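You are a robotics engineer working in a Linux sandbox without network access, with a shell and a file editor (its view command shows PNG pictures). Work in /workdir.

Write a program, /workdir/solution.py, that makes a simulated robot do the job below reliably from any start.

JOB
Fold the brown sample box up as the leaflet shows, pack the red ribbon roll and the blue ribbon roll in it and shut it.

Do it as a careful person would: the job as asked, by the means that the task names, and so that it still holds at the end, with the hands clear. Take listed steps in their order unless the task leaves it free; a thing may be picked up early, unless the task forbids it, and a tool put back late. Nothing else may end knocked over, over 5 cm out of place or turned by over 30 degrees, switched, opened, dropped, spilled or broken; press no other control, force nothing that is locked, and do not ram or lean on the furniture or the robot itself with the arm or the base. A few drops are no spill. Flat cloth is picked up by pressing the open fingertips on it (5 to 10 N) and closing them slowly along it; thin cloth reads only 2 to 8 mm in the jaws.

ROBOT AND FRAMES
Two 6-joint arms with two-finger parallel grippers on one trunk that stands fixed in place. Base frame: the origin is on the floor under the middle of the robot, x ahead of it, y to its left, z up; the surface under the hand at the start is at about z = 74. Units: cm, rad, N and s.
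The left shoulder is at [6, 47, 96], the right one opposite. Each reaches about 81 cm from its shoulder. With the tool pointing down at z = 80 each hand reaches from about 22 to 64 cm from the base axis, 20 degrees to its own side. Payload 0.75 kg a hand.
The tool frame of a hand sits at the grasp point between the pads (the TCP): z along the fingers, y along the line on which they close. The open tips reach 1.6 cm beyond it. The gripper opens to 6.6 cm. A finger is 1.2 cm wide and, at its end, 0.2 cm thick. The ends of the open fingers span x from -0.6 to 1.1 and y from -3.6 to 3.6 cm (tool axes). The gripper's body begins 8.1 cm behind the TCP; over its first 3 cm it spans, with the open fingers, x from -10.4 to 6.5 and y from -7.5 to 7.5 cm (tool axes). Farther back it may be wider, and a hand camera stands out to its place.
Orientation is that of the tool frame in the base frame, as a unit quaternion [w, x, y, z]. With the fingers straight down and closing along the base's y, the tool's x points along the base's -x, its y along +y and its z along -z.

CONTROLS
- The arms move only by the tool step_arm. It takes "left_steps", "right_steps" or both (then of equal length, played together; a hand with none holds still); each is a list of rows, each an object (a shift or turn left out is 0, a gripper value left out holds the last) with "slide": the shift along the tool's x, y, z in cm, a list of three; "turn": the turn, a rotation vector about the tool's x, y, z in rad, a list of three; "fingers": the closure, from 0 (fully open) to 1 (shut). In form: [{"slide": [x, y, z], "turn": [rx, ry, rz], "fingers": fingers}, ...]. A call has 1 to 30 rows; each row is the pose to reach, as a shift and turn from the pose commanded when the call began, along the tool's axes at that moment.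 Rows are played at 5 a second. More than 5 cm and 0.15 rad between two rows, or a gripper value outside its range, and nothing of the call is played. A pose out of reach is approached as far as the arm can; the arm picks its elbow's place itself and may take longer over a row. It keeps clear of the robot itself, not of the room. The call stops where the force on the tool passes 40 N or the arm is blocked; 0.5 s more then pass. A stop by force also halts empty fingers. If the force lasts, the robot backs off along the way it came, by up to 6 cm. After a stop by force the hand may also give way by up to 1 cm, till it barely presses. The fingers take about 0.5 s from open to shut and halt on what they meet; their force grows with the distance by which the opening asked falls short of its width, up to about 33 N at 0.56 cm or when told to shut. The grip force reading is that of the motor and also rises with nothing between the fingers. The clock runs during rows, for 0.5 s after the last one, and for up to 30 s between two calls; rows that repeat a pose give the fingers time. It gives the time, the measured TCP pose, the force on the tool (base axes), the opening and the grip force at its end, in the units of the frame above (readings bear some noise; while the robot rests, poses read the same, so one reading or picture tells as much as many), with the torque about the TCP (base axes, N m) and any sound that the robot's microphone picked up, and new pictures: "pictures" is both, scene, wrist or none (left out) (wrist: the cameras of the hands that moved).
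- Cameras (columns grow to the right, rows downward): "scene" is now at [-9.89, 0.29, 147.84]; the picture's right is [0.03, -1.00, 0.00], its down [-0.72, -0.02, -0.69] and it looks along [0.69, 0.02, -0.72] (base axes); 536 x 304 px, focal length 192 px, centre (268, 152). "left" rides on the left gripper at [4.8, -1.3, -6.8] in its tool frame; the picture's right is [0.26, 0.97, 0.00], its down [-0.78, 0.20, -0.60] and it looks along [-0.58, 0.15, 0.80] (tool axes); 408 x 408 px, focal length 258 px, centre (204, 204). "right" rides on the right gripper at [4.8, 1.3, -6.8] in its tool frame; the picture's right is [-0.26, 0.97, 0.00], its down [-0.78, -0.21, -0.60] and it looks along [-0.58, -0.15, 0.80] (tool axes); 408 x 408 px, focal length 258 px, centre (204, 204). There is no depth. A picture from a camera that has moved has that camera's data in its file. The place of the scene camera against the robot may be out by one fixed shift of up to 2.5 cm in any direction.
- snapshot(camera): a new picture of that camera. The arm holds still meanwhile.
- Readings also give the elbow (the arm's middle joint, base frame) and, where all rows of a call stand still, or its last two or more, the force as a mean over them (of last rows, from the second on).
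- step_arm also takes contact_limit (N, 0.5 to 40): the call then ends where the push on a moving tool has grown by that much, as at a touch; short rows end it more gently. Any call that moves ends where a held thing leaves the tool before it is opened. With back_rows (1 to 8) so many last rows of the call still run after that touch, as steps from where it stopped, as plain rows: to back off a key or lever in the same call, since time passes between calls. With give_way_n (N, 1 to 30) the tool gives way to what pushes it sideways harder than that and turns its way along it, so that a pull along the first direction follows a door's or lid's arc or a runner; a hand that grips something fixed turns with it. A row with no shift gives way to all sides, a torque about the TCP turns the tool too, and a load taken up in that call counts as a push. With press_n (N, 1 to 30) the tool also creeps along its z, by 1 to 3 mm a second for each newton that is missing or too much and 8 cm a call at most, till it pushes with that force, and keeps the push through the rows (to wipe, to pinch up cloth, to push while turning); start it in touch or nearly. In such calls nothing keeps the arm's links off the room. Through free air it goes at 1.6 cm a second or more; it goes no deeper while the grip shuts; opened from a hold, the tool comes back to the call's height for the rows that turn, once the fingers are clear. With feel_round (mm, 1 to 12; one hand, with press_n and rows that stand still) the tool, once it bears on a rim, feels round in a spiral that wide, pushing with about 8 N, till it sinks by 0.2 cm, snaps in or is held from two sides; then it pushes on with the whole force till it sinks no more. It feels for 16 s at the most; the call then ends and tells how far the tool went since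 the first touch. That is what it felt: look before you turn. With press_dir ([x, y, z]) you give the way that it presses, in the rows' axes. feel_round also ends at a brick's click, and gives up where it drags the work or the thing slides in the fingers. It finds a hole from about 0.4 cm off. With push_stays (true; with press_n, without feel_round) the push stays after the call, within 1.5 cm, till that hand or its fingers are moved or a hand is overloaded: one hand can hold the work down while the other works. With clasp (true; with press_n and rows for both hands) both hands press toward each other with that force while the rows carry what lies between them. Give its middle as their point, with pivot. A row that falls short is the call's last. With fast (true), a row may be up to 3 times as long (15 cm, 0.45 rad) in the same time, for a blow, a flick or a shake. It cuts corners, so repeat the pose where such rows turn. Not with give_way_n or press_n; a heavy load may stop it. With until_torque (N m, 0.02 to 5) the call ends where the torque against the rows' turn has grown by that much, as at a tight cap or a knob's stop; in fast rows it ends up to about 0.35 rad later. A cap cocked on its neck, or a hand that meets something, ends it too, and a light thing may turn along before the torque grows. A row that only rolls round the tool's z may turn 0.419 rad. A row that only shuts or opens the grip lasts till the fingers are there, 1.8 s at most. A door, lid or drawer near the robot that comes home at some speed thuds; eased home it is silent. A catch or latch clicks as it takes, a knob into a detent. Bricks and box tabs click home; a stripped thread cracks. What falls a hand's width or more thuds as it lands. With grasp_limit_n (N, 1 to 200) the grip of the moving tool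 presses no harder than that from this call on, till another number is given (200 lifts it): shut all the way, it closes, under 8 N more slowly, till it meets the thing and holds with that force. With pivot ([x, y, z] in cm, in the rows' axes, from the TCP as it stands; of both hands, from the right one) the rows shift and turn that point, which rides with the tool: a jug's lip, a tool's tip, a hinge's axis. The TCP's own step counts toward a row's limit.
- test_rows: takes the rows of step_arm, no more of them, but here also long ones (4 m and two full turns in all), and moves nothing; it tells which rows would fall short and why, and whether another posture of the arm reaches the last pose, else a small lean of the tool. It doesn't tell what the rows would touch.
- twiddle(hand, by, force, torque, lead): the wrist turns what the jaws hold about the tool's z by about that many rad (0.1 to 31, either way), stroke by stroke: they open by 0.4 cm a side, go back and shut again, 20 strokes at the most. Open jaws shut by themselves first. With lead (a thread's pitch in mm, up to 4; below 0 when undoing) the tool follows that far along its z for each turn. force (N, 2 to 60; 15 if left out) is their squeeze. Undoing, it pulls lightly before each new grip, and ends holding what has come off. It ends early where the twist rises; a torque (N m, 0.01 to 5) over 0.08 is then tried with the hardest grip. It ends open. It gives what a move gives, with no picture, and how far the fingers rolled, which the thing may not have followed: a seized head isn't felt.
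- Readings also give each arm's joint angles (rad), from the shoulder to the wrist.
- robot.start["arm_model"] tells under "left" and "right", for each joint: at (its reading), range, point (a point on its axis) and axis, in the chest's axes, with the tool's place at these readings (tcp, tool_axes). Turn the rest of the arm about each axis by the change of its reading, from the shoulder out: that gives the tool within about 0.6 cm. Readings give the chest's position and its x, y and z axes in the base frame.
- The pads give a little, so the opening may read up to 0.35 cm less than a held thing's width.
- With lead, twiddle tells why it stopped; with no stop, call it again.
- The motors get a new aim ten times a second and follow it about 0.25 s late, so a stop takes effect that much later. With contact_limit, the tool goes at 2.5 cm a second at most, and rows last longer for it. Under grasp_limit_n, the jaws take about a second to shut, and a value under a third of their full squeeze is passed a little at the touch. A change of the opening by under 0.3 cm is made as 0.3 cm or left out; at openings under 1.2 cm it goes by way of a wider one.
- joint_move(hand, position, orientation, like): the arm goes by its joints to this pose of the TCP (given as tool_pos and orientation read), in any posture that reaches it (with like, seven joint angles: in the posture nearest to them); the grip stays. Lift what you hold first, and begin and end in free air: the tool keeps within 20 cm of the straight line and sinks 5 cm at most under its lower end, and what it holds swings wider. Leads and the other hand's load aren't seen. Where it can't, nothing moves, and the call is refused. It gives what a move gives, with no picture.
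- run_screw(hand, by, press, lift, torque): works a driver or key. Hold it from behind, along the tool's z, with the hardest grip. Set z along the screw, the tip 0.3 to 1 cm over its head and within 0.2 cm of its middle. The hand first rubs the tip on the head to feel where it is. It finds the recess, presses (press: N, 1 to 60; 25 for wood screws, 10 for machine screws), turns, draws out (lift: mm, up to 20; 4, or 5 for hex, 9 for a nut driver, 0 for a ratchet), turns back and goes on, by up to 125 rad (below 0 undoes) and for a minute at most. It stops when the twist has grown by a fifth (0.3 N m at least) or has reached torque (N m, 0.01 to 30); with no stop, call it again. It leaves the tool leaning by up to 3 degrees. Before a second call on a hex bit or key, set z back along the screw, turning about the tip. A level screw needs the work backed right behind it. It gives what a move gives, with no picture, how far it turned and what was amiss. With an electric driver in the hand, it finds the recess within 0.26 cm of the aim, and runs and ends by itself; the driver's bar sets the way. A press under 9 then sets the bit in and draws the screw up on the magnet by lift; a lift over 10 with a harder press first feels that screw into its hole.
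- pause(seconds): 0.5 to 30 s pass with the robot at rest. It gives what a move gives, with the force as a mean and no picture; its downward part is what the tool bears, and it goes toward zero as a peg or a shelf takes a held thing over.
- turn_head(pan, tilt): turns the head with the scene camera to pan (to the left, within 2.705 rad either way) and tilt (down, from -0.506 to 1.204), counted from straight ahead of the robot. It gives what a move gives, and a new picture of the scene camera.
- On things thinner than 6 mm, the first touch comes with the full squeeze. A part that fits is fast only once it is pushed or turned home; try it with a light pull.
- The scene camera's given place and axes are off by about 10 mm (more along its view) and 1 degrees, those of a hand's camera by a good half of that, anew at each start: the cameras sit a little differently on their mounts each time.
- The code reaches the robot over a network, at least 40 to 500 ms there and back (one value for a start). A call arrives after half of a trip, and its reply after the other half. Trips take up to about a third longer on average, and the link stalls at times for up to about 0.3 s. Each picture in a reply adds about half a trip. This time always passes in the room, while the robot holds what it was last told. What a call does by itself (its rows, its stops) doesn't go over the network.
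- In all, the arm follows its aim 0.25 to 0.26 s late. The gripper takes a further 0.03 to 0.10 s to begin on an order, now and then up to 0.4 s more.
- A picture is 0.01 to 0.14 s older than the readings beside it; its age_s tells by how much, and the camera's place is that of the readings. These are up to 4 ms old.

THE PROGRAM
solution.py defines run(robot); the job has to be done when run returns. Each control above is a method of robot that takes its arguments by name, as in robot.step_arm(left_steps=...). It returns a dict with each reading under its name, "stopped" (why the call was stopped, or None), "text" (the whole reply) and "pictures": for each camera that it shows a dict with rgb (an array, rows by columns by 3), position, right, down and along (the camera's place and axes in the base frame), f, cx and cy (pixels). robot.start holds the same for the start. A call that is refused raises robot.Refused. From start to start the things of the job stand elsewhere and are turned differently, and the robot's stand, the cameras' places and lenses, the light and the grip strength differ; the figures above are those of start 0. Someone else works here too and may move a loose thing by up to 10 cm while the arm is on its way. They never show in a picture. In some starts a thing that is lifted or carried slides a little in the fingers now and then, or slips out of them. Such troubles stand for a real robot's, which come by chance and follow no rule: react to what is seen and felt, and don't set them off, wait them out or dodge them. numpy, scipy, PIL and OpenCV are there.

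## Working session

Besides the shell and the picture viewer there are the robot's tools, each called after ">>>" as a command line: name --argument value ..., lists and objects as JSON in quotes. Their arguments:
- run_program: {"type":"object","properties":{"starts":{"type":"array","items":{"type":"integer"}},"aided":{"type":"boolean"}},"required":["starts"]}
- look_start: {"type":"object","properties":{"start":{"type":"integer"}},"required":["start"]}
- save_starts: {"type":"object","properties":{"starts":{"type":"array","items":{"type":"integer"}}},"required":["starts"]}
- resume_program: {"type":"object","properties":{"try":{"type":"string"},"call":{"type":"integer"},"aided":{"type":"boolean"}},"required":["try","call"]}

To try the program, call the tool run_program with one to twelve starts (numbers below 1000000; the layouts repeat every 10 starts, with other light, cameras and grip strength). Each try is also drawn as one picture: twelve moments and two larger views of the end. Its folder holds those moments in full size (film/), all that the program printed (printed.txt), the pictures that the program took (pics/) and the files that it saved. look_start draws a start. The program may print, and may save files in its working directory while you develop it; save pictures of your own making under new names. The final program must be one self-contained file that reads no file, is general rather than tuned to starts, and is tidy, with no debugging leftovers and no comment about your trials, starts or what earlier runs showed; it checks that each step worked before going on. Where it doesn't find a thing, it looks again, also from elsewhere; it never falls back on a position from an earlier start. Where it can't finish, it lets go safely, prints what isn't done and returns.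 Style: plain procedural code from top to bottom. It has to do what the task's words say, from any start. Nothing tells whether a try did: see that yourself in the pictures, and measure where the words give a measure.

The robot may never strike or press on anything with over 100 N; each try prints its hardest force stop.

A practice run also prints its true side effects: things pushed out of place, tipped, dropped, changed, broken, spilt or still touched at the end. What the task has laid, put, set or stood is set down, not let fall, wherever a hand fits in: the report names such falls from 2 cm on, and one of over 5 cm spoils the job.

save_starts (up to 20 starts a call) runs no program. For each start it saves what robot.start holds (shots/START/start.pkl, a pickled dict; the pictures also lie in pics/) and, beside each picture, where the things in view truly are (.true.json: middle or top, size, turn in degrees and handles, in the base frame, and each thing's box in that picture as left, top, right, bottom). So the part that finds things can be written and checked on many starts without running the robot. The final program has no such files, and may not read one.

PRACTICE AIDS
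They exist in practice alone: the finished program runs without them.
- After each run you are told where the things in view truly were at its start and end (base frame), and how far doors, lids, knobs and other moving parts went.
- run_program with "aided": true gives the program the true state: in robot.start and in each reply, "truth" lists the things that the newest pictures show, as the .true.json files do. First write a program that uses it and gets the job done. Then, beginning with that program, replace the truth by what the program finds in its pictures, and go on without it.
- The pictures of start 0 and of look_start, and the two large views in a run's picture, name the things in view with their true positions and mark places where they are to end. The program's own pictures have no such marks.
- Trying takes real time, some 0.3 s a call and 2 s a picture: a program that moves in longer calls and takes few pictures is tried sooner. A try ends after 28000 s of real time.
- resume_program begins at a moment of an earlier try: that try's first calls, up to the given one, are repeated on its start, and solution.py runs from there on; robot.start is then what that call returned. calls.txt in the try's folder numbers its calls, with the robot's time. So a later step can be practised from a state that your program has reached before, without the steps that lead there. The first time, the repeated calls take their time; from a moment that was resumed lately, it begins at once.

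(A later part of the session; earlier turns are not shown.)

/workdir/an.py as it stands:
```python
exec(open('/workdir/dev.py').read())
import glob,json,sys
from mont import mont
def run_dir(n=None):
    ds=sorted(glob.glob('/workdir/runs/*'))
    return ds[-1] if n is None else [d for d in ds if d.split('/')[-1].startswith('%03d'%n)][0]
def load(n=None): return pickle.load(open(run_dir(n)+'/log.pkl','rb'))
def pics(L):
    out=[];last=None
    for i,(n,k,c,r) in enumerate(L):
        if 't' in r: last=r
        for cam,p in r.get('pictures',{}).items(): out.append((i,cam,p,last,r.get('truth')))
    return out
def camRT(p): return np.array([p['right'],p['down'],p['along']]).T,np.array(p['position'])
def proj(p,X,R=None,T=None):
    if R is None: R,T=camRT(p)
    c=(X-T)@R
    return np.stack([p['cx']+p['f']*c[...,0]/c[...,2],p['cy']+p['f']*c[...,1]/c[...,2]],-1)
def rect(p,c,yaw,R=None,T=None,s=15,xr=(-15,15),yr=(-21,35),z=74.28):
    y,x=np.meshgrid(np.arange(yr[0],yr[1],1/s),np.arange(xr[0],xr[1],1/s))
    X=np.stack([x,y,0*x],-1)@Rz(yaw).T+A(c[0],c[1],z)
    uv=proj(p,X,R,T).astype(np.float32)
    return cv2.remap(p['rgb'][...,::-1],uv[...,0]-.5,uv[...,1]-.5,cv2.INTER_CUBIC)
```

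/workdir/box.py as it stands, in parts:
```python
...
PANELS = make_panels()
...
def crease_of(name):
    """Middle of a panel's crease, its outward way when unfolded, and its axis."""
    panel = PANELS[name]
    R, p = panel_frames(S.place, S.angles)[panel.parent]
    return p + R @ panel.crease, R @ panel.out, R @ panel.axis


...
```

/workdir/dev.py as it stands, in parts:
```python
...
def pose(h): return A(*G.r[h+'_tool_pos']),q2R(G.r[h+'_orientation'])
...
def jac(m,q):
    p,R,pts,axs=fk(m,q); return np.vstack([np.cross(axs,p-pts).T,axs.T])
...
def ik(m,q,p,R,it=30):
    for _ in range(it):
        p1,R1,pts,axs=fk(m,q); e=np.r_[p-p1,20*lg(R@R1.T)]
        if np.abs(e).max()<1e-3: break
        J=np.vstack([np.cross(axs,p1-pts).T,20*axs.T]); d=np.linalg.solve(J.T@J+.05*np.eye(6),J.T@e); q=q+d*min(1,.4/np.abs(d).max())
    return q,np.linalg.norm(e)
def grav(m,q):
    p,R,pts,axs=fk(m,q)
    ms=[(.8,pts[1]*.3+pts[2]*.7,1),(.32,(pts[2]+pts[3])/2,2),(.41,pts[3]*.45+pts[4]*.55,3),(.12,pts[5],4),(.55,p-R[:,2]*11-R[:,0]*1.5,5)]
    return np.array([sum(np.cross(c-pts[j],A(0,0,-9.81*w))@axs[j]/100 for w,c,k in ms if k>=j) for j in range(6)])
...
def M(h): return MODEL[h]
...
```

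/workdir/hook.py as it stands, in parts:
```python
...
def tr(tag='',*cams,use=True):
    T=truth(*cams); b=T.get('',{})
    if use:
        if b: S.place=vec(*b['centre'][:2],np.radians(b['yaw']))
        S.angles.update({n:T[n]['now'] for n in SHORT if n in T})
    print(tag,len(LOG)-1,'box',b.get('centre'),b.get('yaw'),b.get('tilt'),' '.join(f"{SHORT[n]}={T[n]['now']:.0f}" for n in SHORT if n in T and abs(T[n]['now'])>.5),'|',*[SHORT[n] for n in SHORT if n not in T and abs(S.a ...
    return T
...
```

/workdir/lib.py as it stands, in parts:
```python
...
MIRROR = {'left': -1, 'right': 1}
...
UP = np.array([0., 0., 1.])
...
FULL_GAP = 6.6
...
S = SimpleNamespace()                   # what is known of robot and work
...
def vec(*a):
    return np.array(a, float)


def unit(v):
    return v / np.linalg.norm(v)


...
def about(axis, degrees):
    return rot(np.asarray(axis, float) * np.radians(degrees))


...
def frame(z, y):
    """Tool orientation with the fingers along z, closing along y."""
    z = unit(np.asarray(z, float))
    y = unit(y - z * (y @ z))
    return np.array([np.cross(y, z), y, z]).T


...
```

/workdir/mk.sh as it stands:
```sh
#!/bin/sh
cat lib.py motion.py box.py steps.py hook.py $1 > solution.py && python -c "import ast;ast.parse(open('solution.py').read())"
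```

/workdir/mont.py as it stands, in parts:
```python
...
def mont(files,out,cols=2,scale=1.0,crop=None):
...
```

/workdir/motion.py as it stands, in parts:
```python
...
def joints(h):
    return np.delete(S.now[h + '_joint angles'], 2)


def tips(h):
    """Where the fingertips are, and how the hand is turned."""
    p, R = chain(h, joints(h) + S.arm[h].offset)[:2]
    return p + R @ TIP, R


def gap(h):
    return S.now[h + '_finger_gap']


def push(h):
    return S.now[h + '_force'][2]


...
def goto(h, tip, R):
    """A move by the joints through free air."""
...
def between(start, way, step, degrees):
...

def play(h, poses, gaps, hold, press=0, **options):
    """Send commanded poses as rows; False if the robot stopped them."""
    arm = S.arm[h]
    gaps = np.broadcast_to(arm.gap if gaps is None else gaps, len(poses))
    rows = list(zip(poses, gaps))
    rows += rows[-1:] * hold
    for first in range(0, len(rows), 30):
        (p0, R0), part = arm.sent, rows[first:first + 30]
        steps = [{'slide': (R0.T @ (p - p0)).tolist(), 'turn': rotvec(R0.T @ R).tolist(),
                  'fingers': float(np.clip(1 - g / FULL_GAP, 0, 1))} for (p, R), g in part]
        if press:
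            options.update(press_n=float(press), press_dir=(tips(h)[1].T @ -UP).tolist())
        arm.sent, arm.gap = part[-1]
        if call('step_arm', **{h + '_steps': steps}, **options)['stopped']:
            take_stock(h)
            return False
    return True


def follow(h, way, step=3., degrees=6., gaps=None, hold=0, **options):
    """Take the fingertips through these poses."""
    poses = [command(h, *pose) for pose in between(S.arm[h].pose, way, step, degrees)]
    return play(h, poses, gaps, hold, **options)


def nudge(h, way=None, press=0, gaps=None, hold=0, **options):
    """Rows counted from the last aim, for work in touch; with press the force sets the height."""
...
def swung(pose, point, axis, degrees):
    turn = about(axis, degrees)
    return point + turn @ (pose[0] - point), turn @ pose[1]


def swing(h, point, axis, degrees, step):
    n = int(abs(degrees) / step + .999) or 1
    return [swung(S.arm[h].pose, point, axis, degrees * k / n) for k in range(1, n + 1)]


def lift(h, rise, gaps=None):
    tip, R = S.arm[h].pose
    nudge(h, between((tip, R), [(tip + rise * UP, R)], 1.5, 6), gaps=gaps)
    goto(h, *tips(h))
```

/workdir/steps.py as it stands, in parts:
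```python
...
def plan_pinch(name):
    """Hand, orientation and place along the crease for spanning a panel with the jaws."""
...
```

>>> resume_program --try "013_start1" --call 6 --aided true

```text
start 1: the program ran to its end; ended at 165 s after 69 calls; force stops 0; side effects: none; picture: runs/026_start1/film.png
truly, at the start (base frame, cm): brown sample box middle [45.9, 3.9, 74.1], turned -178.0 degrees; ribbon roll middle [35.3, 30.0, 74.9], turned -91.0 degrees; brown sample box inside top [45.9, 3.8, 74.3], turned -178.0 degrees; ribbon roll middle [47.2, 32.2, 74.9], turned -73.0 degrees; brown sample box right front ear middle [35.4, 14.3, 74.1], turned to -0.0 degrees (shut 90.0, open 0.0); brown sample box inner wall middle [45.3, 20.1, 74.1], turned to 0.0 degrees (shut 90.0, open 0.0); brown sample box wall top middle [45.4, 17.3, 74.1], turned to -0.0 degrees (shut 90.0, open 0.0); brown sample box front wall middle [45.5, 14.6, 74.1], turned to -0.0 degrees (shut 90.0, open 0.0); brown sample box lid flap middle [47.2, -26.4, 74.1], turned to 0.0 degrees (shut 90.0, open 0.0); brown sample box right side middle [35.8, 3.5, 74.1], turned to -0.0 degrees (shut 90.0, open 0.0); brown sample box left front ear middle [55.6, 15.1, 74.1], turned to -0.0 degrees (shut 90.0, open 0.0); loom cam middle [45.8, -99.5, 74.6], turned 25.0 degrees
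truly, at the end (base frame, cm): brown sample box middle [36.1, -3.7, 74.1], turned -173.0 degrees; ribbon roll middle [35.3, 30.0, 74.9], turned -91.0 degrees; brown sample box inside top [36.1, -3.9, 74.3], turned -173.0 degrees; ribbon roll middle [47.2, 32.2, 74.9], turned -73.0 degrees; brown sample box left side middle [46.2, -2.5, 74.2], turned to 0.3 degrees (shut 90.0, open 0.0); brown sample box left back ear middle [47.4, -13.0, 74.2], turned to 0.5 degrees (shut 90.0, open 0.0); brown sample box back wall middle [37.4, -14.2, 74.2], turned to 0.0 degrees (shut 90.0, open 0.0); brown sample box left front ear middle [44.9, 8.2, 74.2], turned to 0.3 degrees (shut 90.0, open 0.0); brown sample box front wall middle [34.8, 6.9, 74.2], turned to 0.2 degrees (shut 90.0, open 0.0); brown sample box left lid wing middle [47.7, -23.5, 74.2], turned to 0.0 degrees (shut 90.0, open 0.0); brown sample box right side middle [27.6, -4.7, 76.4], turned to 67.7 degrees (shut 90.0, open 0.0); brown sample box wall top middle [34.5, 9.6, 74.2], turned to -0.0 degrees (shut 90.0, open 0.0); brown sample box lid middle [38.6, -24.3, 74.2], turned to -0.0 degrees (shut 90.0, open 0.0); brown sample box inner wall middle [34.2, 12.4, 74.2], turned to -0.0 degrees (shut 90.0, open 0.0); brown sample box right front ear middle [26.3, 6.0, 76.4], turned to -0.0 degrees (shut 90.0, open 0.0); brown sample box right lid wing middle [29.6, -25.7, 74.2], turned to 0.2 degrees (shut 90.0, open 0.0)
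truly, parts that move: brown sample box right front ear turns from 90 (shut) to 0 (open) degrees: -0 at the start, -0 to -0 on the way, -0 at the end; brown sample box inner wall turns from 90 (shut) to 0 (open) degrees: 0 at the start, 0 to 0 on the way, -0 at the end; brown sample box wall top turns from 90 (shut) to 0 (open) degrees: -0 at the start, -0 to -0 on the way, -0 at the end; brown sample box front wall turns from 90 (shut) to 0 (open) degrees: -0 at the start, -0 to 0.4 on the way, 0.2 at the end; brown sample box lid flap turns from 90 (shut) to 0 (open) degrees: 0 at the start, 0 to 0 on the way, 0 at the end; brown sample box right side turns from 90 (shut) to 0 (open) degrees: -0 at the start, -0 to 118.5 on the way, 67.7 at the end; brown sample box left front ear turns from 90 (shut) to 0 (open) degrees: -0 at the start, -0 to 0.3 on the way, 0.3 at the end; brown sample box back wall turns from 90 (shut) to 0 (open) degrees: 0 at the start, 0 to 0.3 on the way, 0 at the end
start 1 box [38.9, -3.7, 74.1] -176.0 0  |
pinch right side 1.5333989157385277 right (-10, -2, -1)
above r tip [10.14  2.07  1.04] err [ 0.21  0.07 -0.12] [ 0.  -0.3  0.2] F [-1. -2.  2.] gap 6.6
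   level t-1.7 g 6.6 0.1 F26 in [6.82 2.04 0.62] ang 
   pinch t-2.1 g 5.45 12.9 F22 in [6.97 1.7  0.7 ] ang 0.3
   rolled t6.3 g 5.42 15.5 F30 in [6.85 1.49 0.67] ang 9.6
   held t6.3 g 5.4 15.3 F29 in [6.82 1.41 0.65] ang 9.6
   open t-2.0 g 6.4 0.1 F15 in [6.66 1.39 0.64] ang 0.6
   pinch t-2.2 g 4.7 14.5 F17 in [7.9  1.3  0.62] ang 0.6
   rolled t37.1 g 4.6 15.1 F36 in [7.73 0.95 0.89] ang 40.0
   held t37.5 g 4.6 15.7 F25 in [7.69 0.94 0.98] ang 40.3
   open t-2.1 g 6.4 0.5 F16 in [7.88 1.32 0.7 ] ang 18.7
   pinch t-2.6 g 4.35 12.8 F29 in [8.82 1.2  0.67] ang 18.8
   rolled t36.9 g 4.22 12.9 F36 in [8.62 0.9  0.9 ] ang 59.4
   held t37.1 g 4.22 12.4 F28 in [8.7  0.89 0.91] ang 59.7
   open t-2.0 g 6.5 0.1 F17 in [8.97 1.35 0.67] ang 30.0
   pinch t-3.9 g 1.32 9.4 F28 in [10.22  1.17  0.66] ang 69.1
   rolled t34.6 g 0.25 16.5 F39 in [10.37  0.85  0.83] ang 117.3
   held t35.5 g 0.25 16.0 F29 in [10.56  0.94  0.85] ang 118.5
REACH 43 right hand out of reach, approached as far as the arm can
   open t7.4 g 5.25 0.9 F20 in [10.8   1.21  0.72] ang 68.3
off r tip [15.29  2.71  4.58] err [ 0.04 -0.01  0.18] [ 0.1 -0.2  0.1] F [ 1.  1. -3.] gap 6.55
RS 47 box [34.3, -4.2, 74.1] -174.0 0 RS=68 |
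pinch left side 1.65 right (10, 2, -1)
above r tip [-9.9   2.04  1.13] err [ 0.03  0.04 -0.03] [ 0.2 -0.2  0.1] F [-1. -1.  3.] gap 6.55
   level t-1.7 g 6.6 2.2 F21 in [-7.15  1.77  0.75] ang 
   pinch t-1.4 g 5.4 14.4 F21 in [-7.78  1.59  0.72] ang 0.6
   rolled t8.0 g 5.35 13.0 F26 in [-8.06  1.33  0.77] ang 11.4
   held t8.4 g 0.65 2.1 F25 in [-9.86  0.59  0.75] ang 0.3
   open t-0.6 g 6.47 0.4 F17 in [-9.7   0.54  0.81] ang 0.3
off r tip [-12.37   2.51   3.67] err [-0.17 -0.02  0.22] [-0.   0.4 -0.1] F [5. 4. 2.] gap 6.45
LS 69 box [36.1, -3.7, 74.1] -173.0 0 RS=68 |
```

```bash
cd /workdir && cat mont.py && cat > vw.py <<'EOF'
import sys,glob,cv2,numpy as np
from mont import mont
# vw.py run cols scale crop(x0,y0,x1,y1 or -) ids...
d=[x for x in sorted(glob.glob('/workdir/runs/*')) if x.split('/')[-1].startswith('%03d'%int(sys.argv[1]))][0]
cols=int(sys.argv[2]); sc=float(sys.argv[3]); crop=None if sys.argv[4]=='-' else [int(v) for v in sys.argv[4].split(',')]
fs=sorted(glob.glob(d+'/pics/*.png'),key=lambda f:int(f.split('/')[-1].split('_')[0]))
if len(sys.argv)==5: print([f.split('/')[-1][:-4] for f in fs]); sys.exit()
ims=[]
for i in sys.argv[5:]:
    for f in fs:
        if int(f.split('/')[-1].split('_')[0])==int(i):
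            im=cv2.imread(f)
            if crop: im=im[crop[1]:crop[3],crop[0]:crop[2]]
            im=cv2.resize(im,None,fx=sc,fy=sc,interpolation=cv2.INTER_CUBIC); cv2.putText(im,i,(3,14),0,.5,(0,255,255),1); ims.append(im)
mont(ims,'v/a.png',cols,1)
EOF
python vw.py 26 1 1 -
```

```text
import sys, cv2, numpy as np
def mont(files,out,cols=2,scale=1.0,crop=None):
    ims=[]
    for f in files:
        im=cv2.imread(f) if isinstance(f,str) else f
        if crop: im=im[crop[1]:crop[3],crop[0]:crop[2]]
        im=cv2.resize(im,None,fx=scale,fy=scale,interpolation=cv2.INTER_CUBIC if scale>1 else cv2.INTER_AREA)
        if isinstance(f,str): cv2.putText(im,'/'.join(f.split('/')[-3:]).replace('pics/','')[-34:],(3,12),0,0.4,(0,255,255),1)
        ims.append(im)
    h=max(i.shape[0] for i in ims); w=max(i.shape[1] for i in ims)
    rows=(len(ims)+cols-1)//cols
    M=np.zeros((rows*h,cols*w,3),np.uint8)
    for k,i in enumerate(ims):
        M[k//cols*h:k//cols*h+i.shape[0],k%cols*w:k%cols*w+i.shape[1]]=i
    cv2.imwrite(out,M)
if __name__=='__main__':
    mont(sys.argv[4:],sys.argv[1],int(sys.argv[2]),float(sys.argv[3]))
['011_scene', '027_right', '029_right', '032_right', '034_right', '037_right', '040_right', '043_right', '045_right', '048_right', '051_right', '054_right', '056_right', '059_right', '061_right', '064_right', '066_right', '070_scene', '086_right', '088_right', '091_right', '093_right', '096_scene']
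```

```bash
cd /workdir && python vw.py 26 3 1.1 - 27 29 32 86 88 91
```

```text
(no output)
```

View /workdir/v/a.png

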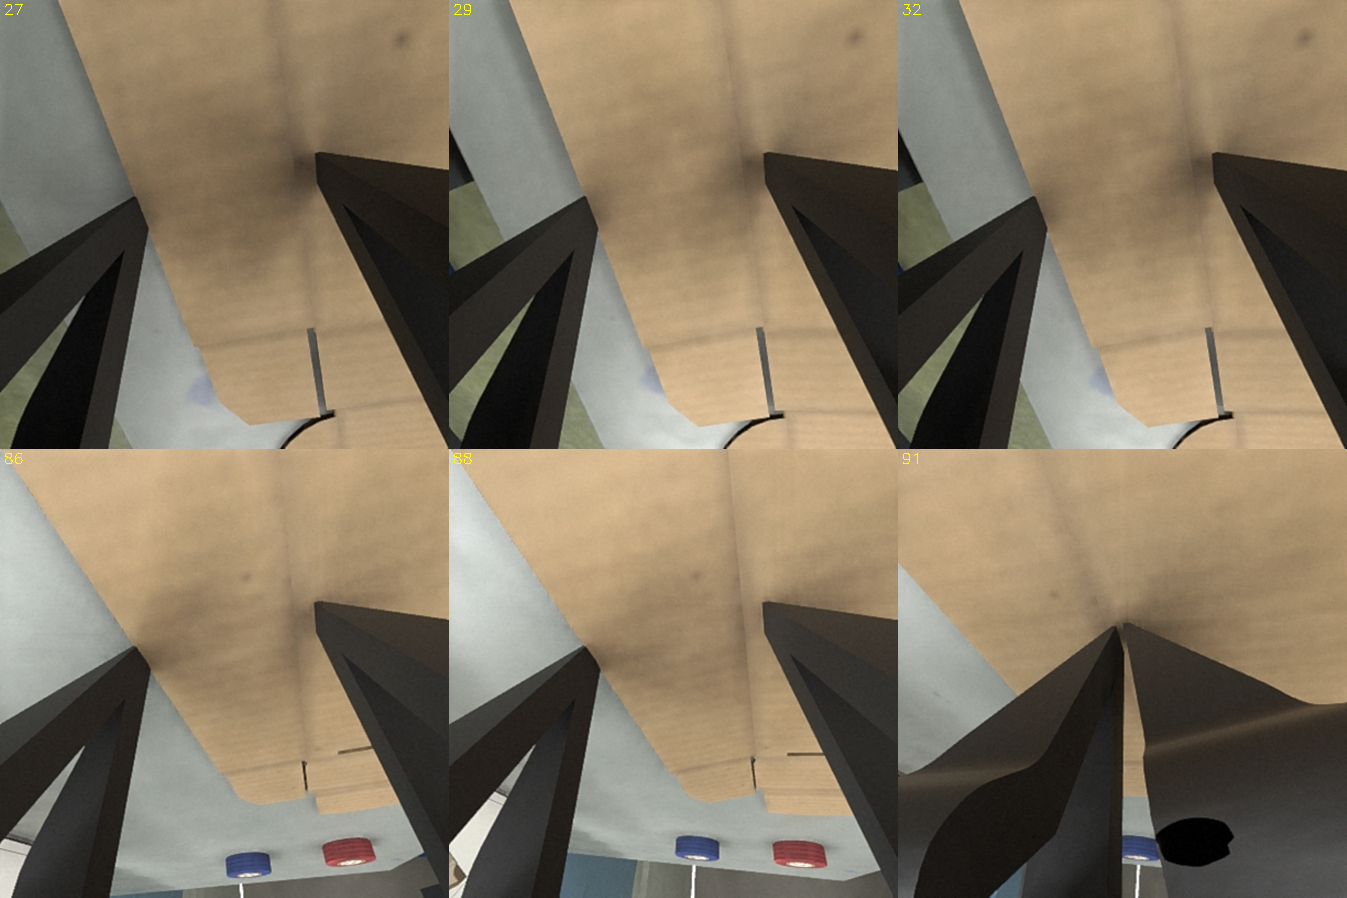

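```bash
cd /workdir && cat > x2.py <<'EOF'
def attempt(name, squeeze, a=.9, pin=25, top=40, past=0, h=None):
    global ANCHOR
    ANCHOR = a
    crease, out, axis = crease_of(name)
    h, R, anchor = plan_pinch(name)
    w = PANELS[name].width
    span = min(FULL_GAP, ANCHOR + w + .6)
    arm, outer = S.arm[h], np.sign(R[:, 1] @ out)
    finger = lambda side, opening: arm.pose[0] + side * outer * arm.pose[1][:, 1] * opening / 2
    tilt = lambda: np.degrees(np.arcsin(outer * tips(h)[1][2, 1]))
    tip, R = swung((anchor + span / 2 * out, R), anchor, axis, -6)
    goto(h, tip + 8 * UP, R)
    follow(h, [(tip + 1.2 * UP, R)], 1.5, gaps=span)
    for force, rows in ((8, 8), (17, 3), (pin, 4)):
        nudge(h, press=force, hold=rows)
    first = S.now[h + '_moment'] @ axis; ms=[]
    for _ in range(12):
        nudge(h, swing(h, finger(1, span), axis, .8, 1), pin, hold=1)
        ms.append(round(S.now[h + '_moment'] @ axis - first, 2))
        if S.now[h + '_moment'] @ axis < first - .03 * pin:
            break
    if past: nudge(h, swing(h, finger(1, span), axis, past, 1), pin, hold=1)
    print('  S', squeeze, 'level %.1f' % tilt(), np.array(ms), 'g', gap(h))
    nudge(h, press=pin, gaps=0, hold=7, grasp_limit_n=squeeze)
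    log = [(round(gap(h) - w, 2), round(S.now[h + '_grip_force']), round(push(h)))]
    roll = 0
    while roll < top:
        nudge(h, swing(h, finger(-1, gap(h)), axis, 8, 1.6), pin); roll += 8
        log.append((round(gap(h) - w, 2), round(S.now[h + '_grip_force']), round(push(h))))
        if gap(h) < w - 1.5: break
    print('  ', log)
    now = gap(h)
    pivot, (tip, R) = finger(-1, now), arm.pose
    gaps = np.linspace(now, span, 15)[1:]
    turns = [about(axis, -roll * k / 14) for k in range(1, 15)]
    nudge(h, [(pivot + outer * (T @ R)[:, 1] * g / 2, T @ R) for T, g in zip(turns, gaps)], 14, gaps)
    lift(h, 8)
    tr(name, h)
    return h
def park(h): goto(h, vec(33, -32 * MIRROR[h], 92), frame(-UP, vec(0, 1, 0)))
def test():
    tr('start'); park('left'); park('right'); tr('start')
    for name, s, a in (('left side', 10, .9), ('right side', 10, .9), ('left lid wing', 10, 1.5), ('right lid wing', 10, 1.5), ('lid flap', 10, 1.3), ('inner wall', 10, 1.2)):
        h = attempt(name, s, a); park(h); tr()
EOF
./mk.sh x2.py
```

```text
(no output)
```

>>> resume_program --try "013_start1" --call 6 --aided true

```text
start 1: the program ran to its end; ended at 253 s after 130 calls; force stops 0; side effects: none; picture: runs/027_start1/film.png
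truly, at the start (base frame, cm): brown sample box middle [45.9, 3.9, 74.1], turned -178.0 degrees; ribbon roll middle [35.3, 30.0, 74.9], turned -91.0 degrees; brown sample box inside top [45.9, 3.8, 74.3], turned -178.0 degrees; ribbon roll middle [47.2, 32.2, 74.9], turned -73.0 degrees; brown sample box right front ear middle [35.4, 14.3, 74.1], turned to -0.0 degrees (shut 90.0, open 0.0); brown sample box inner wall middle [45.3, 20.1, 74.1], turned to 0.0 degrees (shut 90.0, open 0.0); brown sample box wall top middle [45.4, 17.3, 74.1], turned to -0.0 degrees (shut 90.0, open 0.0); brown sample box front wall middle [45.5, 14.6, 74.1], turned to -0.0 degrees (shut 90.0, open 0.0); brown sample box lid flap middle [47.2, -26.4, 74.1], turned to 0.0 degrees (shut 90.0, open 0.0); brown sample box right side middle [35.8, 3.5, 74.1], turned to -0.0 degrees (shut 90.0, open 0.0); brown sample box left front ear middle [55.6, 15.1, 74.1], turned to -0.0 degrees (shut 90.0, open 0.0); loom cam middle [45.8, -99.5, 74.6], turned 25.0 degrees
truly, at the end (base frame, cm): brown sample box middle [42.3, -4.2, 74.2], turned -175.0 degrees; ribbon roll middle [35.3, 30.0, 74.9], turned -91.0 degrees; brown sample box inside top [42.3, -4.4, 74.3], turned -175.0 degrees; ribbon roll middle [47.2, 32.2, 74.9], turned -73.0 degrees; brown sample box right lid wing middle [35.1, -25.9, 74.8], turned to 20.9 degrees (shut 90.0, open 0.0); brown sample box lid flap middle [44.9, -34.4, 74.4], turned to 7.7 degrees (shut 90.0, open 0.0); brown sample box lid middle [44.0, -24.8, 74.1], turned to 0.0 degrees (shut 90.0, open 0.0); brown sample box right back ear middle [33.2, -15.6, 74.8], turned to 0.0 degrees (shut 90.0, open 0.0); brown sample box back wall middle [43.2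, -14.8, 74.1], turned to 0.0 degrees (shut 90.0, open 0.0); brown sample box inner wall middle [40.9, 11.9, 74.6], turned to 9.9 degrees (shut 90.0, open 0.0); brown sample box left lid wing middle [53.1, -24.4, 74.2], turned to 1.1 degrees (shut 90.0, open 0.0); brown sample box wall top middle [41.1, 9.2, 74.2], turned to 0.7 degrees (shut 90.0, open 0.0); brown sample box right front ear middle [31.4, 5.7, 74.8], turned to 0.0 degrees (shut 90.0, open 0.0); brown sample box right side middle [32.3, -5.0, 74.8], turned to 14.9 degrees (shut 90.0, open 0.0); brown sample box front wall middle [41.4, 6.4, 74.2], turned to -0.1 degrees (shut 90.0, open 0.0); brown sample box left back ear middle [53.2, -13.9, 74.2], turned to 0.4 degrees (shut 90.0, open 0.0)
truly, parts that move: brown sample box right front ear turns from 90 (shut) to 0 (open) degrees: -0 at the start, -0 to -0 on the way, 0 at the end; brown sample box inner wall turns from 90 (shut) to 0 (open) degrees: 0 at the start, -0.1 to 31.9 on the way, 9.9 at the end; brown sample box wall top turns from 90 (shut) to 0 (open) degrees: -0 at the start, -0 to 14.3 on the way, 0.7 at the end; brown sample box front wall turns from 90 (shut) to 0 (open) degrees: -0 at the start, -0.3 to 0.4 on the way, -0.1 at the end; brown sample box lid flap turns from 90 (shut) to 0 (open) degrees: 0 at the start, 0 to 21.7 on the way, 7.7 at the end; brown sample box right side turns from 90 (shut) to 0 (open) degrees: -0 at the start, -0 to 39 on the way, 14.9 at the end; brown sample box left front ear turns from 90 (shut) to 0 (open) degrees: -0 at the start, -0 to 0.5 on the way, 0.4 at the end; brown sample box back wall turns from 90 (shut) to 0 (open) degrees: 0 at the start, -0.1 to 0.2 on the way, 0 at the end
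start 1 box [38.9, -3.7, 74.1] -176.0 0  |
start 4 box [38.9, -3.7, 74.1] -176.0 0  |
pinch left side 0.3608576484945245 right (40, 0, -1)
  S 10 level -2.8 [-0.21 -1.07] g 6.6
   [(np.float64(-0.4), 9, 21), (np.float64(-1.55), 2, 25)]
left side 17 box [39.7, -2.8, 74.2] -177.0 0  |
 19 box [39.7, -2.8, 74.2] -177.0 0  |
pinch right side 1.3667181560254802 right (-20, 0, -1)
  S 10 level -1.8 [-0.32 -0.34 -0.37 -0.28 -0.28 -0.85] g 6.4
   [(np.float64(0.62), 9, 21), (np.float64(0.6), 8, 28), (np.float64(0.55), 8, 29), (np.float64(0.47), 8, 28), (np.float64(0.25), 7, 28), (np.float64(-0.38), 7, 29)]
right side 40 box [39.4, -2.7, 74.1] -176.0 0 RS=15 |
 42 box [39.4, -2.7, 74.1] -176.0 0  | RS
pinch left lid wing 1.8330151714667848 right (0, -2, -1)
  S 10 level -2.0 [-0.07 -0.07 -0.09 -0.45 -1.6 ] g 6.25
   [(np.float64(1.53), 8, 26), (np.float64(0.18), 3, 24), (np.float64(-2.47), 1, 21)]
left lid wing 59 box [41.5, -2.2, 74.2] -176.0 0 RS=15 LW=1 RW=1 |
 61 box [41.5, -2.2, 74.2] -176.0 0 LW=1 RW=1 | RS
pinch right lid wing 2.0 right (0, 0, 1)
  S 10 level -1.9 [-0.57 -0.42 -0.49 -0.45 -0.64 -2.04] g 5.97
   [(np.float64(1.43), 9, 26), (np.float64(1.38), 8, 31), (np.float64(1.31), 9, 29), (np.float64(1.18), 8, 30), (np.float64(1.03), 8, 28), (np.float64(0.48), 6, 29)]
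right lid wing 82 box [41.8, -2.1, 74.2] -176.0 0 RS=15 LW=1 RW=21 |
 84 box [41.8, -2.1, 74.2] -176.0 0 LW=1 RW=21 | RS
pinch lid flap 2.0 right (0, 0, -1)
  S 10 level -2.1 [-0.21 -0.22 -0.24 -0.18 -0.63 -1.99] g 6.35
   [(np.float64(1.06), 9, 25), (np.float64(1.01), 9, 28), (np.float64(0.91), 9, 28), (np.float64(-0.36), 0, 23), (np.float64(-3.77), 0, 20)]
lid flap 104 box [42.0, -3.9, 74.2] -176.0 0 RS=15 LW=1 RW=21 FL=8 |
 106 box [42.0, -3.9, 74.2] -176.0 0 RS=15 LW=1 RW=21 FL=8 |
pinch inner wall 0.2583295198044918 left (-30, -2, -1)
  S 10 level -0.9 [-0.2  -0.15 -0.16 -0.21 -0.15 -0.39 -0.96] g 6.6
   [(np.float64(1.4), 8, 21), (np.float64(1.37), 9, 24), (np.float64(1.33), 8, 29), (np.float64(1.25), 8, 28), (np.float64(1.05), 8, 28), (np.float64(0.63), 11, 26)]
inner wall 128 box [42.3, -4.2, 74.2] -175.0 0 RS=15 WT=1 IW=10 RW=21 FL=8 | LW
 130 box [42.3, -4.2, 74.2] -175.0 0 RS=15 WT=1 IW=10 LW=1 RW=21 FL=8 |
```

```bash
cd /workdir && python - <<'EOF'
s=open('x2.py').read()
s=s.replace("""    nudge(h, press=pin, gaps=0, hold=7, grasp_limit_n=squeeze)
    log = [(round(gap(h) - w, 2), round(S.now[h + '_grip_force']), round(push(h)))]""","""    f=lambda: '%.2f/%.0f/%.0f/%.0f'%(gap(h)-w,S.now[h+'_grip_force'],push(h),S.now[h+'_force']@out)
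    log=[f()]
    tip,R=arm.pose
    nudge(h, between(arm.pose,[(tip-1.5*out,R)],.3,9), press=pin, gaps=0, hold=3, grasp_limit_n=squeeze)
    log.append(f())""")
s=s.replace("nudge(h, swing(h, finger(-1, gap(h)), axis, 8, 1.6), pin); roll += 8","nudge(h, [(p-.05*(k+1)*out,R) for k,(p,R) in enumerate(swing(h, finger(-1, gap(h)), axis, 8, 1.6))], pin); roll += 8")
s=s.replace("log.append((round(gap(h) - w, 2), round(S.now[h + '_grip_force']), round(push(h))))","log.append(f())").replace("print('  ', log)","print('  ', *log)")
s=s.replace("attempt(name, s, a)","attempt(name, 14, a)").replace("first - .03 * pin","first - .04 * pin").replace("axis, .8, 1), pin, hold=1","axis, .6, 1), pin, hold=1").replace("anchor, axis, -6)","anchor, axis, -5)")
open('x2.py','w').write(s)
EOF
./mk.sh x2.py
```

```text
(no output)
```

>>> resume_program --try "013_start1" --call 6 --aided true

```text
start 1: the program ran to its end; ended at 223 s after 128 calls; force stops 0; side effects: none; picture: runs/028_start1/film.png
truly, at the start (base frame, cm): brown sample box middle [45.9, 3.9, 74.1], turned -178.0 degrees; ribbon roll middle [35.3, 30.0, 74.9], turned -91.0 degrees; brown sample box inside top [45.9, 3.8, 74.3], turned -178.0 degrees; ribbon roll middle [47.2, 32.2, 74.9], turned -73.0 degrees; brown sample box right front ear middle [35.4, 14.3, 74.1], turned to -0.0 degrees (shut 90.0, open 0.0); brown sample box inner wall middle [45.3, 20.1, 74.1], turned to 0.0 degrees (shut 90.0, open 0.0); brown sample box wall top middle [45.4, 17.3, 74.1], turned to -0.0 degrees (shut 90.0, open 0.0); brown sample box front wall middle [45.5, 14.6, 74.1], turned to -0.0 degrees (shut 90.0, open 0.0); brown sample box lid flap middle [47.2, -26.4, 74.1], turned to 0.0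 degrees (shut 90.0, open 0.0); brown sample box right side middle [35.8, 3.5, 74.1], turned to -0.0 degrees (shut 90.0, open 0.0); brown sample box left front ear middle [55.6, 15.1, 74.1], turned to -0.0 degrees (shut 90.0, open 0.0); loom cam middle [45.8, -99.5, 74.6], turned 25.0 degrees
truly, at the end (base frame, cm): brown sample box middle [46.0, -2.9, 74.2], turned -173.0 degrees; ribbon roll middle [35.3, 30.0, 74.9], turned -91.0 degrees; brown sample box inside top [46.0, -3.0, 74.3], turned -173.0 degrees; ribbon roll middle [47.2, 32.2, 74.9], turned -73.0 degrees; brown sample box right lid wing middle [39.5, -24.8, 74.8], turned to 21.4 degrees (shut 90.0, open 0.0); brown sample box lid flap middle [49.5, -33.0, 74.2], turned to 0.3 degrees (shut 90.0, open 0.0); brown sample box right back ear middle [37.3, -14.5, 74.8], turned to 0.2 degrees (shut 90.0, open 0.0); brown sample box lid middle [48.4, -23.4, 74.1], turned to 0.0 degrees (shut 90.0, open 0.0); brown sample box inner wall middle [44.1, 13.1, 74.7], turned to 12.5 degrees (shut 90.0, open 0.0); brown sample box back wall middle [47.2, -13.4, 74.1], turned to 0.0 degrees (shut 90.0, open 0.0); brown sample box wall top middle [44.4, 10.5, 74.2], turned to 1.3 degrees (shut 90.0, open 0.0); brown sample box right front ear middle [34.8, 6.7, 74.8], turned to 0.2 degrees (shut 90.0, open 0.0); brown sample box left lid wing middle [57.5, -22.7, 74.2], turned to 0.6 degrees (shut 90.0, open 0.0); brown sample box front wall middle [44.8, 7.7, 74.2], turned to -0.1 degrees (shut 90.0, open 0.0); brown sample box right side middle [36.0, -4.0, 74.8], turned to 15.8 degrees (shut 90.0, open 0.0); brown sample box left back ear middle [57.2, -12.2, 74.2], turned to 0.4 degrees (shut 90.0, open 0.0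)
truly, parts that move: brown sample box right front ear turns from 90 (shut) to 0 (open) degrees: -0 at the start, -0 to 0.3 on the way, 0.2 at the end; brown sample box inner wall turns from 90 (shut) to 0 (open) degrees: 0 at the start, -0.3 to 36.2 on the way, 12.5 at the end; brown sample box wall top turns from 90 (shut) to 0 (open) degrees: -0 at the start, -0 to 12.6 on the way, 1.3 at the end; brown sample box front wall turns from 90 (shut) to 0 (open) degrees: -0 at the start, -0.3 to 0.5 on the way, -0.1 at the end; brown sample box lid flap turns from 90 (shut) to 0 (open) degrees: 0 at the start, 0 to 11.1 on the way, 0.3 at the end; brown sample box right side turns from 90 (shut) to 0 (open) degrees: -0 at the start, -0 to 41.2 on the way, 15.8 at the end; brown sample box left front ear turns from 90 (shut) to 0 (open) degrees: -0 at the start, -0 to 0.3 on the way, 0.3 at the end; brown sample box back wall turns from 90 (shut) to 0 (open) degrees: 0 at the start, -0.1 to 0.2 on the way, 0 at the end
start 1 box [38.9, -3.7, 74.1] -176.0 0  |
start 4 box [38.9, -3.7, 74.1] -176.0 0  |
pinch left side 0.3608576484945245 right (40, 0, -1)
  S 14 level -2.4 [-0.76 -1.4 ] g 6.6
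   1.60/0/21/-0 -0.42/12/16/6 -3.27/0/27/-0
left side 17 box [39.1, -2.8, 74.1] -176.0 0 LBE=1 |
 19 box [39.1, -2.8, 74.1] -176.0 0 LBE=1 |
pinch right side 1.3190589932596812 right (-20, 0, 1)
  S 14 level -1.7 [-0.48 -0.47 -0.48 -0.4  -0.5  -1.37] g 6.58
   1.58/0/26/11 0.50/12/20/9 0.45/11/29/11 0.40/12/30/12 0.28/12/30/13 -0.10/10/30/13 -0.38/12/29/13
right side 40 box [41.2, -2.0, 74.2] -175.0 0 RS=16 |
 42 box [41.2, -2.0, 74.2] -175.0 0  | RS
pinch left lid wing 1.75 right (-10, 0, 1)
  S 14 level -2.2 [ 0.01  0.03 -0.04 -1.42] g 6.28
   2.26/5/26/-2 1.26/12/18/9 -0.22/2/31/-0 -3.62/0/23/-5
left lid wing 58 box [41.8, -1.6, 74.2] -175.0 0 RS=16 LW=1 RW=1 |
 60 box [41.8, -1.6, 74.2] -175.0 0 LW=1 RW=1 | RS
pinch right lid wing 2.0 right (0, 0, 1)
  S 14 level -2.1 [-0.46 -0.31 -0.43 -0.39 -0.46 -2.05] g 6.0
   1.98/0/27/13 1.48/13/26/14 1.43/12/31/17 1.33/12/30/15 1.20/12/30/14 0.90/10/29/13 0.28/10/26/16
right lid wing 81 box [44.4, -0.9, 74.2] -174.0 0 RS=16 LW=1 RW=21 |
 83 box [44.4, -0.9, 74.2] -174.0 0 RS=16 LW=1 RW=21 |
pinch lid flap 2.0 right (0, 0, -1)
  S 14 level -2.1 [-0.16 -0.14 -0.18 -0.18 -0.76 -1.88] g 6.35
   1.96/0/26/5 0.76/12/26/8 0.73/12/27/8 -2.39/0/18/-2
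lid flap 101 box [45.1, -0.5, 74.2] -175.0 0 RS=16 LW=1 RW=21 |
 103 box [45.1, -0.5, 74.2] -175.0 0 RS=16 LW=1 RW=21 |
pinch inner wall 0.7988635935269947 left (-30, -2, -1)
  S 14 level -1.0 [-0.02 -0.17 -0.03 -0.03 -0.2  -0.12 -0.84 -1.12] g 6.58
   1.83/0/22/11 1.08/11/17/9 1.05/13/25/13 1.00/13/29/15 0.90/11/30/14 0.63/14/28/14 0.60/13/27/14
inner wall 126 box [46.0, -2.9, 74.2] -173.0 0 RS=16 WT=1 IW=12 RW=21 | LW
 128 box [46.0, -2.9, 74.2] -173.0 0 RS=16 WT=1 IW=12 LW=1 RW=21 |
```

```bash
cd /workdir && cat > k1.py <<'EOF'
exec(open('an.py').read())
D={'left':[],'right':[]}
for n in range(3,26):
    try: L=load(n)
    except Exception as e: continue
    valid={'left':False,'right':False}; prev={}
    for name,k,c,r in L:
        if 't' not in r: continue
        for h in D:
            moved=(name=='joint_move' and k['hand']==h) or (name=='step_arm' and h+'_steps' in k)
            q=joints(r,h)
            if name=='joint_move' and k['hand']==h: valid[h]=True
            if moved and (k.get('press_n') or r.get('stopped') or any('out of reach' in x for x in r)): valid[h]=False
            if moved and valid[h] and h in c:
                m=M(h); qc,e=ik(m,q,*c[h]); J=jac(m,q).copy(); J[:3]/=100
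                Wr=np.r_[r[h+'_force'],r[h+'_moment']]
                gq=grav(m,q)
                if e<.01 and np.abs(qc-q).max()<.15: D[h].append((qc-q,J.T@Wr,gq,np.sign(q-prev.get(h,q)),name=='joint_move',np.linalg.norm(Wr[:3])))
            prev[h]=q
for h in D:
    e,t,g,s,jmv,Fn=[np.array(x) for x in zip(*D[h])]
    print(h,len(e),'Fmax',np.sort(Fn)[-5:])
    for j in range(6):
        X=np.c_[-t[:,j],-g[:,j],np.ones(len(e))]
        from scipy.optimize import least_squares
        o=least_squares(lambda z:X@z-np.degrees(e[:,j]),np.zeros(3),loss='soft_l1',f_scale=.05)
        fr=Fn<9
        print(j,'deg/Nm read,grav,const',o.x.round(3),'res',np.median(np.abs(o.fun)).round(3),'| tau free: step',np.median((-t[:,j]*s[:,j])[fr&~jmv]).round(2),'jm',np.median((-t[:,j]*s[:,j])[fr&jmv]).round(2),'p90',np.percentile(np.abs(t[fr,j]),90).round(2),'g',np.abs(g[:,j]).mean().round(2))
EOF
python k1.py
```

```text
left 159 Fmax [16.55 16.63 17.81 31.23 35.92]
0 deg/Nm read,grav,const [ 0.66 -0.01 -0.16] res 0.171 | tau free: step 0.0 jm 0.02 p90 0.92 g 0.0
1 deg/Nm read,grav,const [ 0.46 -0.1  -1.57] res 0.327 | tau free: step 1.04 jm 0.0 p90 2.51 g 6.91
2 deg/Nm read,grav,const [ 0.22  0.15 -0.03] res 0.119 | tau free: step 1.28 jm 1.58 p90 2.33 g 2.7
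3 deg/Nm read,grav,const [0.32 0.91 0.01] res 0.162 | tau free: step -0.06 jm 0.0 p90 0.43 g 0.07
4 deg/Nm read,grav,const [0.12 0.67 0.02] res 0.136 | tau free: step 0.17 jm 0.15 p90 1.41 g 0.16
5 deg/Nm read,grav,const [ 3.24  0.45 -0.04] res 0.174 | tau free: step 0.03 jm 0.06 p90 0.09 g 0.02
right 88 Fmax [16.7  16.7  16.98 16.98 17.06]
0 deg/Nm read,grav,const [ 0.14  0.01 -0.06] res 0.081 | tau free: step 0.0 jm 0.0 p90 0.43 g 0.0
1 deg/Nm read,grav,const [ 0.06 -0.14 -1.91] res 0.475 | tau free: step 0.41 jm 0.0 p90 1.63 g 8.15
2 deg/Nm read,grav,const [0.16 0.42 0.73] res 0.241 | tau free: step 0.0 jm 0.49 p90 2.17 g 3.18
3 deg/Nm read,grav,const [ 0.35  1.62 -0.06] res 0.105 | tau free: step 0.0 jm 0.0 p90 0.2 g 0.11
4 deg/Nm read,grav,const [0.06 0.86 0.04] res 0.156 | tau free: step 0.0 jm -0.13 p90 1.43 g 0.13
5 deg/Nm read,grav,const [ 2.38  4.4  -0.02] res 0.133 | tau free: step 0.05 jm 0.01 p90 0.09 g 0.01
```

```bash
cd /workdir && python - <<'EOF'
s=open('motion.py').read()
s=s.replace("""            options.update(press_n=float(press), press_dir=(tips(h)[1].T @ -UP).tolist())""","""            tip, R = tips(h)
            home = unit((arm.shoulder - tip) * (1, 1, 0))
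            options.update(press_n=float(press), press_dir=(R.T @ unit(slant * home - UP)).tolist())""")
s=s.replace("def play(h, poses, gaps, hold, press=0, **options):","def play(h, poses, gaps, hold, press=0, slant=.4, **options):")
open('motion.py','w').write(s)
EOF
cat > x2.py <<'EOF'
def attempt(name, squeeze, a=.9, pin=21, top=40):
    global ANCHOR
    ANCHOR = a-.7
    crease, out, axis = crease_of(name)
    h, R, anchor = plan_pinch(name)
    w = PANELS[name].width
    span = min(FULL_GAP, a + w)
    arm, outer = S.arm[h], np.sign(R[:, 1] @ out)
    finger = lambda side, opening: arm.pose[0] + side * outer * arm.pose[1][:, 1] * opening / 2
    tilt = lambda: np.degrees(np.arcsin(outer * tips(h)[1][2, 1]))
    drift = lambda poses, d: [(p - d * (k + 1) / len(poses) * out, R) for k, (p, R) in enumerate(poses)]
    tip, R = swung((anchor + span / 2 * out, R), anchor, axis, -7)
    goto(h, tip + 8 * UP, R)
    follow(h, [(tip + 1. * UP, R)], 1.5, gaps=span)
    def f(t): print('   %s t%.1f g%.2f/%.0f F%.0f/%.0f/%.0f M%.2f out %.2f along %.2f'%(t,tilt(),gap(h)-w,S.now[h+'_grip_force'],push(h),S.now[h+'_force']@out,S.now[h+'_force']@axis,S.now[h + '_moment'] @ axis,(tips(h)[0]-crease)@out+gap(h)/2-w,(tips(h)[0]-crease)@axis))
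    nudge(h, press=6, hold=7, slant=0); f('land')
    nudge(h, drift([arm.pose]*6, 2), press=8); f('slid')
    nudge(h, drift([arm.pose]*6, 1.2), press=pin, hold=1); f('press')
    first = S.now[h + '_moment'] @ axis; ms=[]
    for _ in range(12):
        nudge(h, drift(swing(h, finger(1, span), axis, .6, 1), .15), pin, hold=1)
        ms.append(round(S.now[h + '_moment'] @ axis - first, 2))
        if S.now[h + '_moment'] @ axis < first - .04 * pin:
            break
    f('level %s'%np.array(ms))
    nudge(h, drift([arm.pose]*4, .5), press=pin, gaps=0, hold=2, grasp_limit_n=squeeze); f('pinch')
    roll = 0
    while roll < top:
        nudge(h, drift(swing(h, finger(-1, gap(h)), axis, 13.4, 1.7), .7), pin); roll += 13.4; f('roll')
        if gap(h) < w - 1.5: break
    now = gap(h)
    pivot, (tip, R) = finger(-1, now), arm.pose
    gaps = np.linspace(now, span, 15)[1:]
    turns = [about(axis, -roll * k / 14) for k in range(1, 15)]
    nudge(h, [(pivot + outer * (T @ R)[:, 1] * g / 2, T @ R) for T, g in zip(turns, gaps)], 12, gaps)
    lift(h, 8)
    tr(name, h)
    return h
def park(h): goto(h, vec(33, -32 * MIRROR[h], 92), frame(-UP, vec(0, 1, 0)))
def test():
    tr('start'); park('left'); park('right'); tr('start')
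    for name, a in (('left side', 1.4), ('left lid wing', 1.6), ('lid flap', 1.5),('right side', 1.4)):
        h = attempt(name, 14, a); park(h); tr()
EOF
./mk.sh x2.py
```

```text
(no output)
```

>>> resume_program --try "013_start1" --call 6 --aided true

```text
start 1: the program ran to its end; ended at 158 s after 99 calls; force stops 2, the hardest at 40 N; side effects: none; picture: runs/029_start1/film.png
truly, at the start (base frame, cm): brown sample box middle [45.9, 3.9, 74.1], turned -178.0 degrees; ribbon roll middle [35.3, 30.0, 74.9], turned -91.0 degrees; brown sample box inside top [45.9, 3.8, 74.3], turned -178.0 degrees; ribbon roll middle [47.2, 32.2, 74.9], turned -73.0 degrees; brown sample box right front ear middle [35.4, 14.3, 74.1], turned to -0.0 degrees (shut 90.0, open 0.0); brown sample box inner wall middle [45.3, 20.1, 74.1], turned to 0.0 degrees (shut 90.0, open 0.0); brown sample box wall top middle [45.4, 17.3, 74.1], turned to -0.0 degrees (shut 90.0, open 0.0); brown sample box front wall middle [45.5, 14.6, 74.1], turned to -0.0 degrees (shut 90.0, open 0.0); brown sample box lid flap middle [47.2, -26.4, 74.1], turned to 0.0 degrees (shut 90.0, open 0.0); brown sample box right side middle [35.8, 3.5, 74.1], turned to -0.0 degrees (shut 90.0, open 0.0); brown sample box left front ear middle [55.6, 15.1, 74.1], turned to -0.0 degrees (shut 90.0, open 0.0); loom cam middle [45.8, -99.5, 74.6], turned 25.0 degrees
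truly, at the end (base frame, cm): brown sample box middle [36.4, -1.8, 74.1], turned -180.0 degrees; ribbon roll middle [35.3, 30.0, 74.9], turned -91.0 degrees; brown sample box inside top [36.4, -2.0, 74.3], turned -180.0 degrees; ribbon roll middle [47.2, 32.2, 74.9], turned -73.0 degrees; brown sample box lid flap middle [36.5, -32.2, 74.2], turned to 2.4 degrees (shut 90.0, open 0.0); brown sample box lid middle [36.5, -22.5, 74.2], turned to -0.0 degrees (shut 90.0, open 0.0); brown sample box right lid wing middle [27.4, -22.9, 74.2], turned to 0.6 degrees (shut 90.0, open 0.0); brown sample box left lid wing middle [45.5, -22.8, 74.6], turned to 14.6 degrees (shut 90.0, open 0.0); brown sample box inner wall middle [36.3, 14.4, 74.2], turned to -0.0 degrees (shut 90.0, open 0.0); brown sample box back wall middle [36.4, -12.4, 74.2], turned to 0.0 degrees (shut 90.0, open 0.0); brown sample box wall top middle [36.3, 11.6, 74.2], turned to -0.0 degrees (shut 90.0, open 0.0); brown sample box right back ear middle [26.3, -12.4, 74.2], turned to 0.6 degrees (shut 90.0, open 0.0); brown sample box front wall middle [36.3, 8.8, 74.2], turned to 0.0 degrees (shut 90.0, open 0.0); brown sample box left back ear middle [46.5, -12.3, 74.2], turned to 0.4 degrees (shut 90.0, open 0.0); brown sample box right front ear middle [26.2, 8.9, 74.2], turned to 0.1 degrees (shut 90.0, open 0.0); brown sample box left front ear middle [46.4, 9.0, 74.2], turned to 0.2 degrees (shut 90.0, open 0.0)
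truly, parts that move: brown sample box right front ear turns from 90 (shut) to 0 (open) degrees: -0 at the start, -0 to 0.1 on the way, 0.1 at the end; brown sample box inner wall turns from 90 (shut) to 0 (open) degrees: 0 at the start, 0 to 0 on the way, -0 at the end; brown sample box wall top turns from 90 (shut) to 0 (open) degrees: -0 at the start, -0 to -0 on the way, -0 at the end; brown sample box front wall turns from 90 (shut) to 0 (open) degrees: -0 at the start, -0 to 0.3 on the way, 0 at the end; brown sample box lid flap turns from 90 (shut) to 0 (open) degrees: 0 at the start, 0 to 2.4 on the way, 2.4 at the end; brown sample box right side turns from 90 (shut) to 0 (open) degrees: -0 at the start, -0 to 0.3 on the way, 0 at the end; brown sample box left front ear turns from 90 (shut) to 0 (open) degrees: -0 at the start, -0 to 0.3 on the way, 0.2 at the end; brown sample box back wall turns from 90 (shut) to 0 (open) degrees: 0 at the start, -0.2 to 0.3 on the way, 0 at the end
out 0.81 along 0.05
STOP 57 step_arm stopped in row 4 (right hand): the force on the tool passed its limit at 40 N (the readings are from after the stop); the commanded pose is now the measured one
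   press t-6.5 g1.56/1 F5/0/-1 M0.27 out 0.82 along 0.01
   level [ 1.04  0.33  0.58  0.62  0.63  0.6  -0.24 -1.01] t-2.1 g1.46/0 F26/10/9 M-0.74 out 0.16 along -0.26
   pinch t-2.1 g0.71/12 F26/11/8 M-0.58 out -0.60 along -0.31
STOP 67 step_arm stopped in row 8 (right hand): the force on the tool passed its limit at 40 N (the readings are from after the stop); the commanded pose is now the measured one
   roll t10.9 g0.89/0 F1/-1/-2 M0.05 out -0.76 along -0.57
   roll t23.9 g-3.97/0 F2/2/5 M-0.07 out -3.86 along -0.47
lid flap 72 box [33.0, -2.9, 74.2] -177.0 0 LW=15 RW=1 FL=2 |
 74 box [33.0, -2.9, 74.2] -177.0 0 LW=15 RW=1 FL=2 |
pinch right side -0.5061446250281305 left (-20, 0, 1)
REACH 76 left hand out of reach, approached as far as the arm can
REACH 77 left hand out of reach, approached as far as the arm can
   land t-7.1 g1.60/0 F1/4/15 M-0.04 out 0.85 along 0.11
   slid t-6.9 g1.60/0 F2/1/1 M0.07 out -0.61 along 0.49
REACH 79 left hand out of reach, approached as far as the arm can
   press t-6.7 g1.60/0 F5/-3/-13 M0.55 out -1.16 along 1.28
REACH 80 left hand out of reach, approached as far as the arm can
REACH 81 left hand out of reach, approached as far as the arm can
REACH 82 left hand out of reach, approached as far as the arm can
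REACH 83 left hand out of reach, approached as far as the arm can
REACH 84 left hand out of reach, approached as far as the arm can
REACH 85 left hand out of reach, approached as far as the arm can
REACH 86 left hand out of reach, approached as far as the arm can
REACH 87 left hand out of reach, approached as far as the arm can
REACH 88 left hand out of reach, approached as far as the arm can
REACH 89 left hand out of reach, approached as far as the arm can
REACH 90 left hand out of reach, approached as far as the arm can
REACH 91 left hand out of reach, approached as far as the arm can
   level [-0.04 -0.07 -0.07 -0.1  -0.12 -0.12 -0.07 -0.13 -0.11 -0.12 -0.13 -0.13] t-6.6 g1.60/0 F5/-0/-7 M0.42 out -1.12 along 1.27
   pinch t-6.5 g-1.55/0 F6/6/11 M0.19 out -2.77 along 1.33
   roll t6.2 g-5.00/12 F17/6/3 M-0.02 out -3.62 along 1.42
REACH 94 left hand out of reach, approached as far as the arm can
right side 97 box [36.4, -1.8, 74.1] -180.0 0 RBE=1 RW=1 FL=2 | LW
 99 box [36.4, -1.8, 74.1] -180.0 0 RBE=1 LW=15 RW=1 FL=2 |
```

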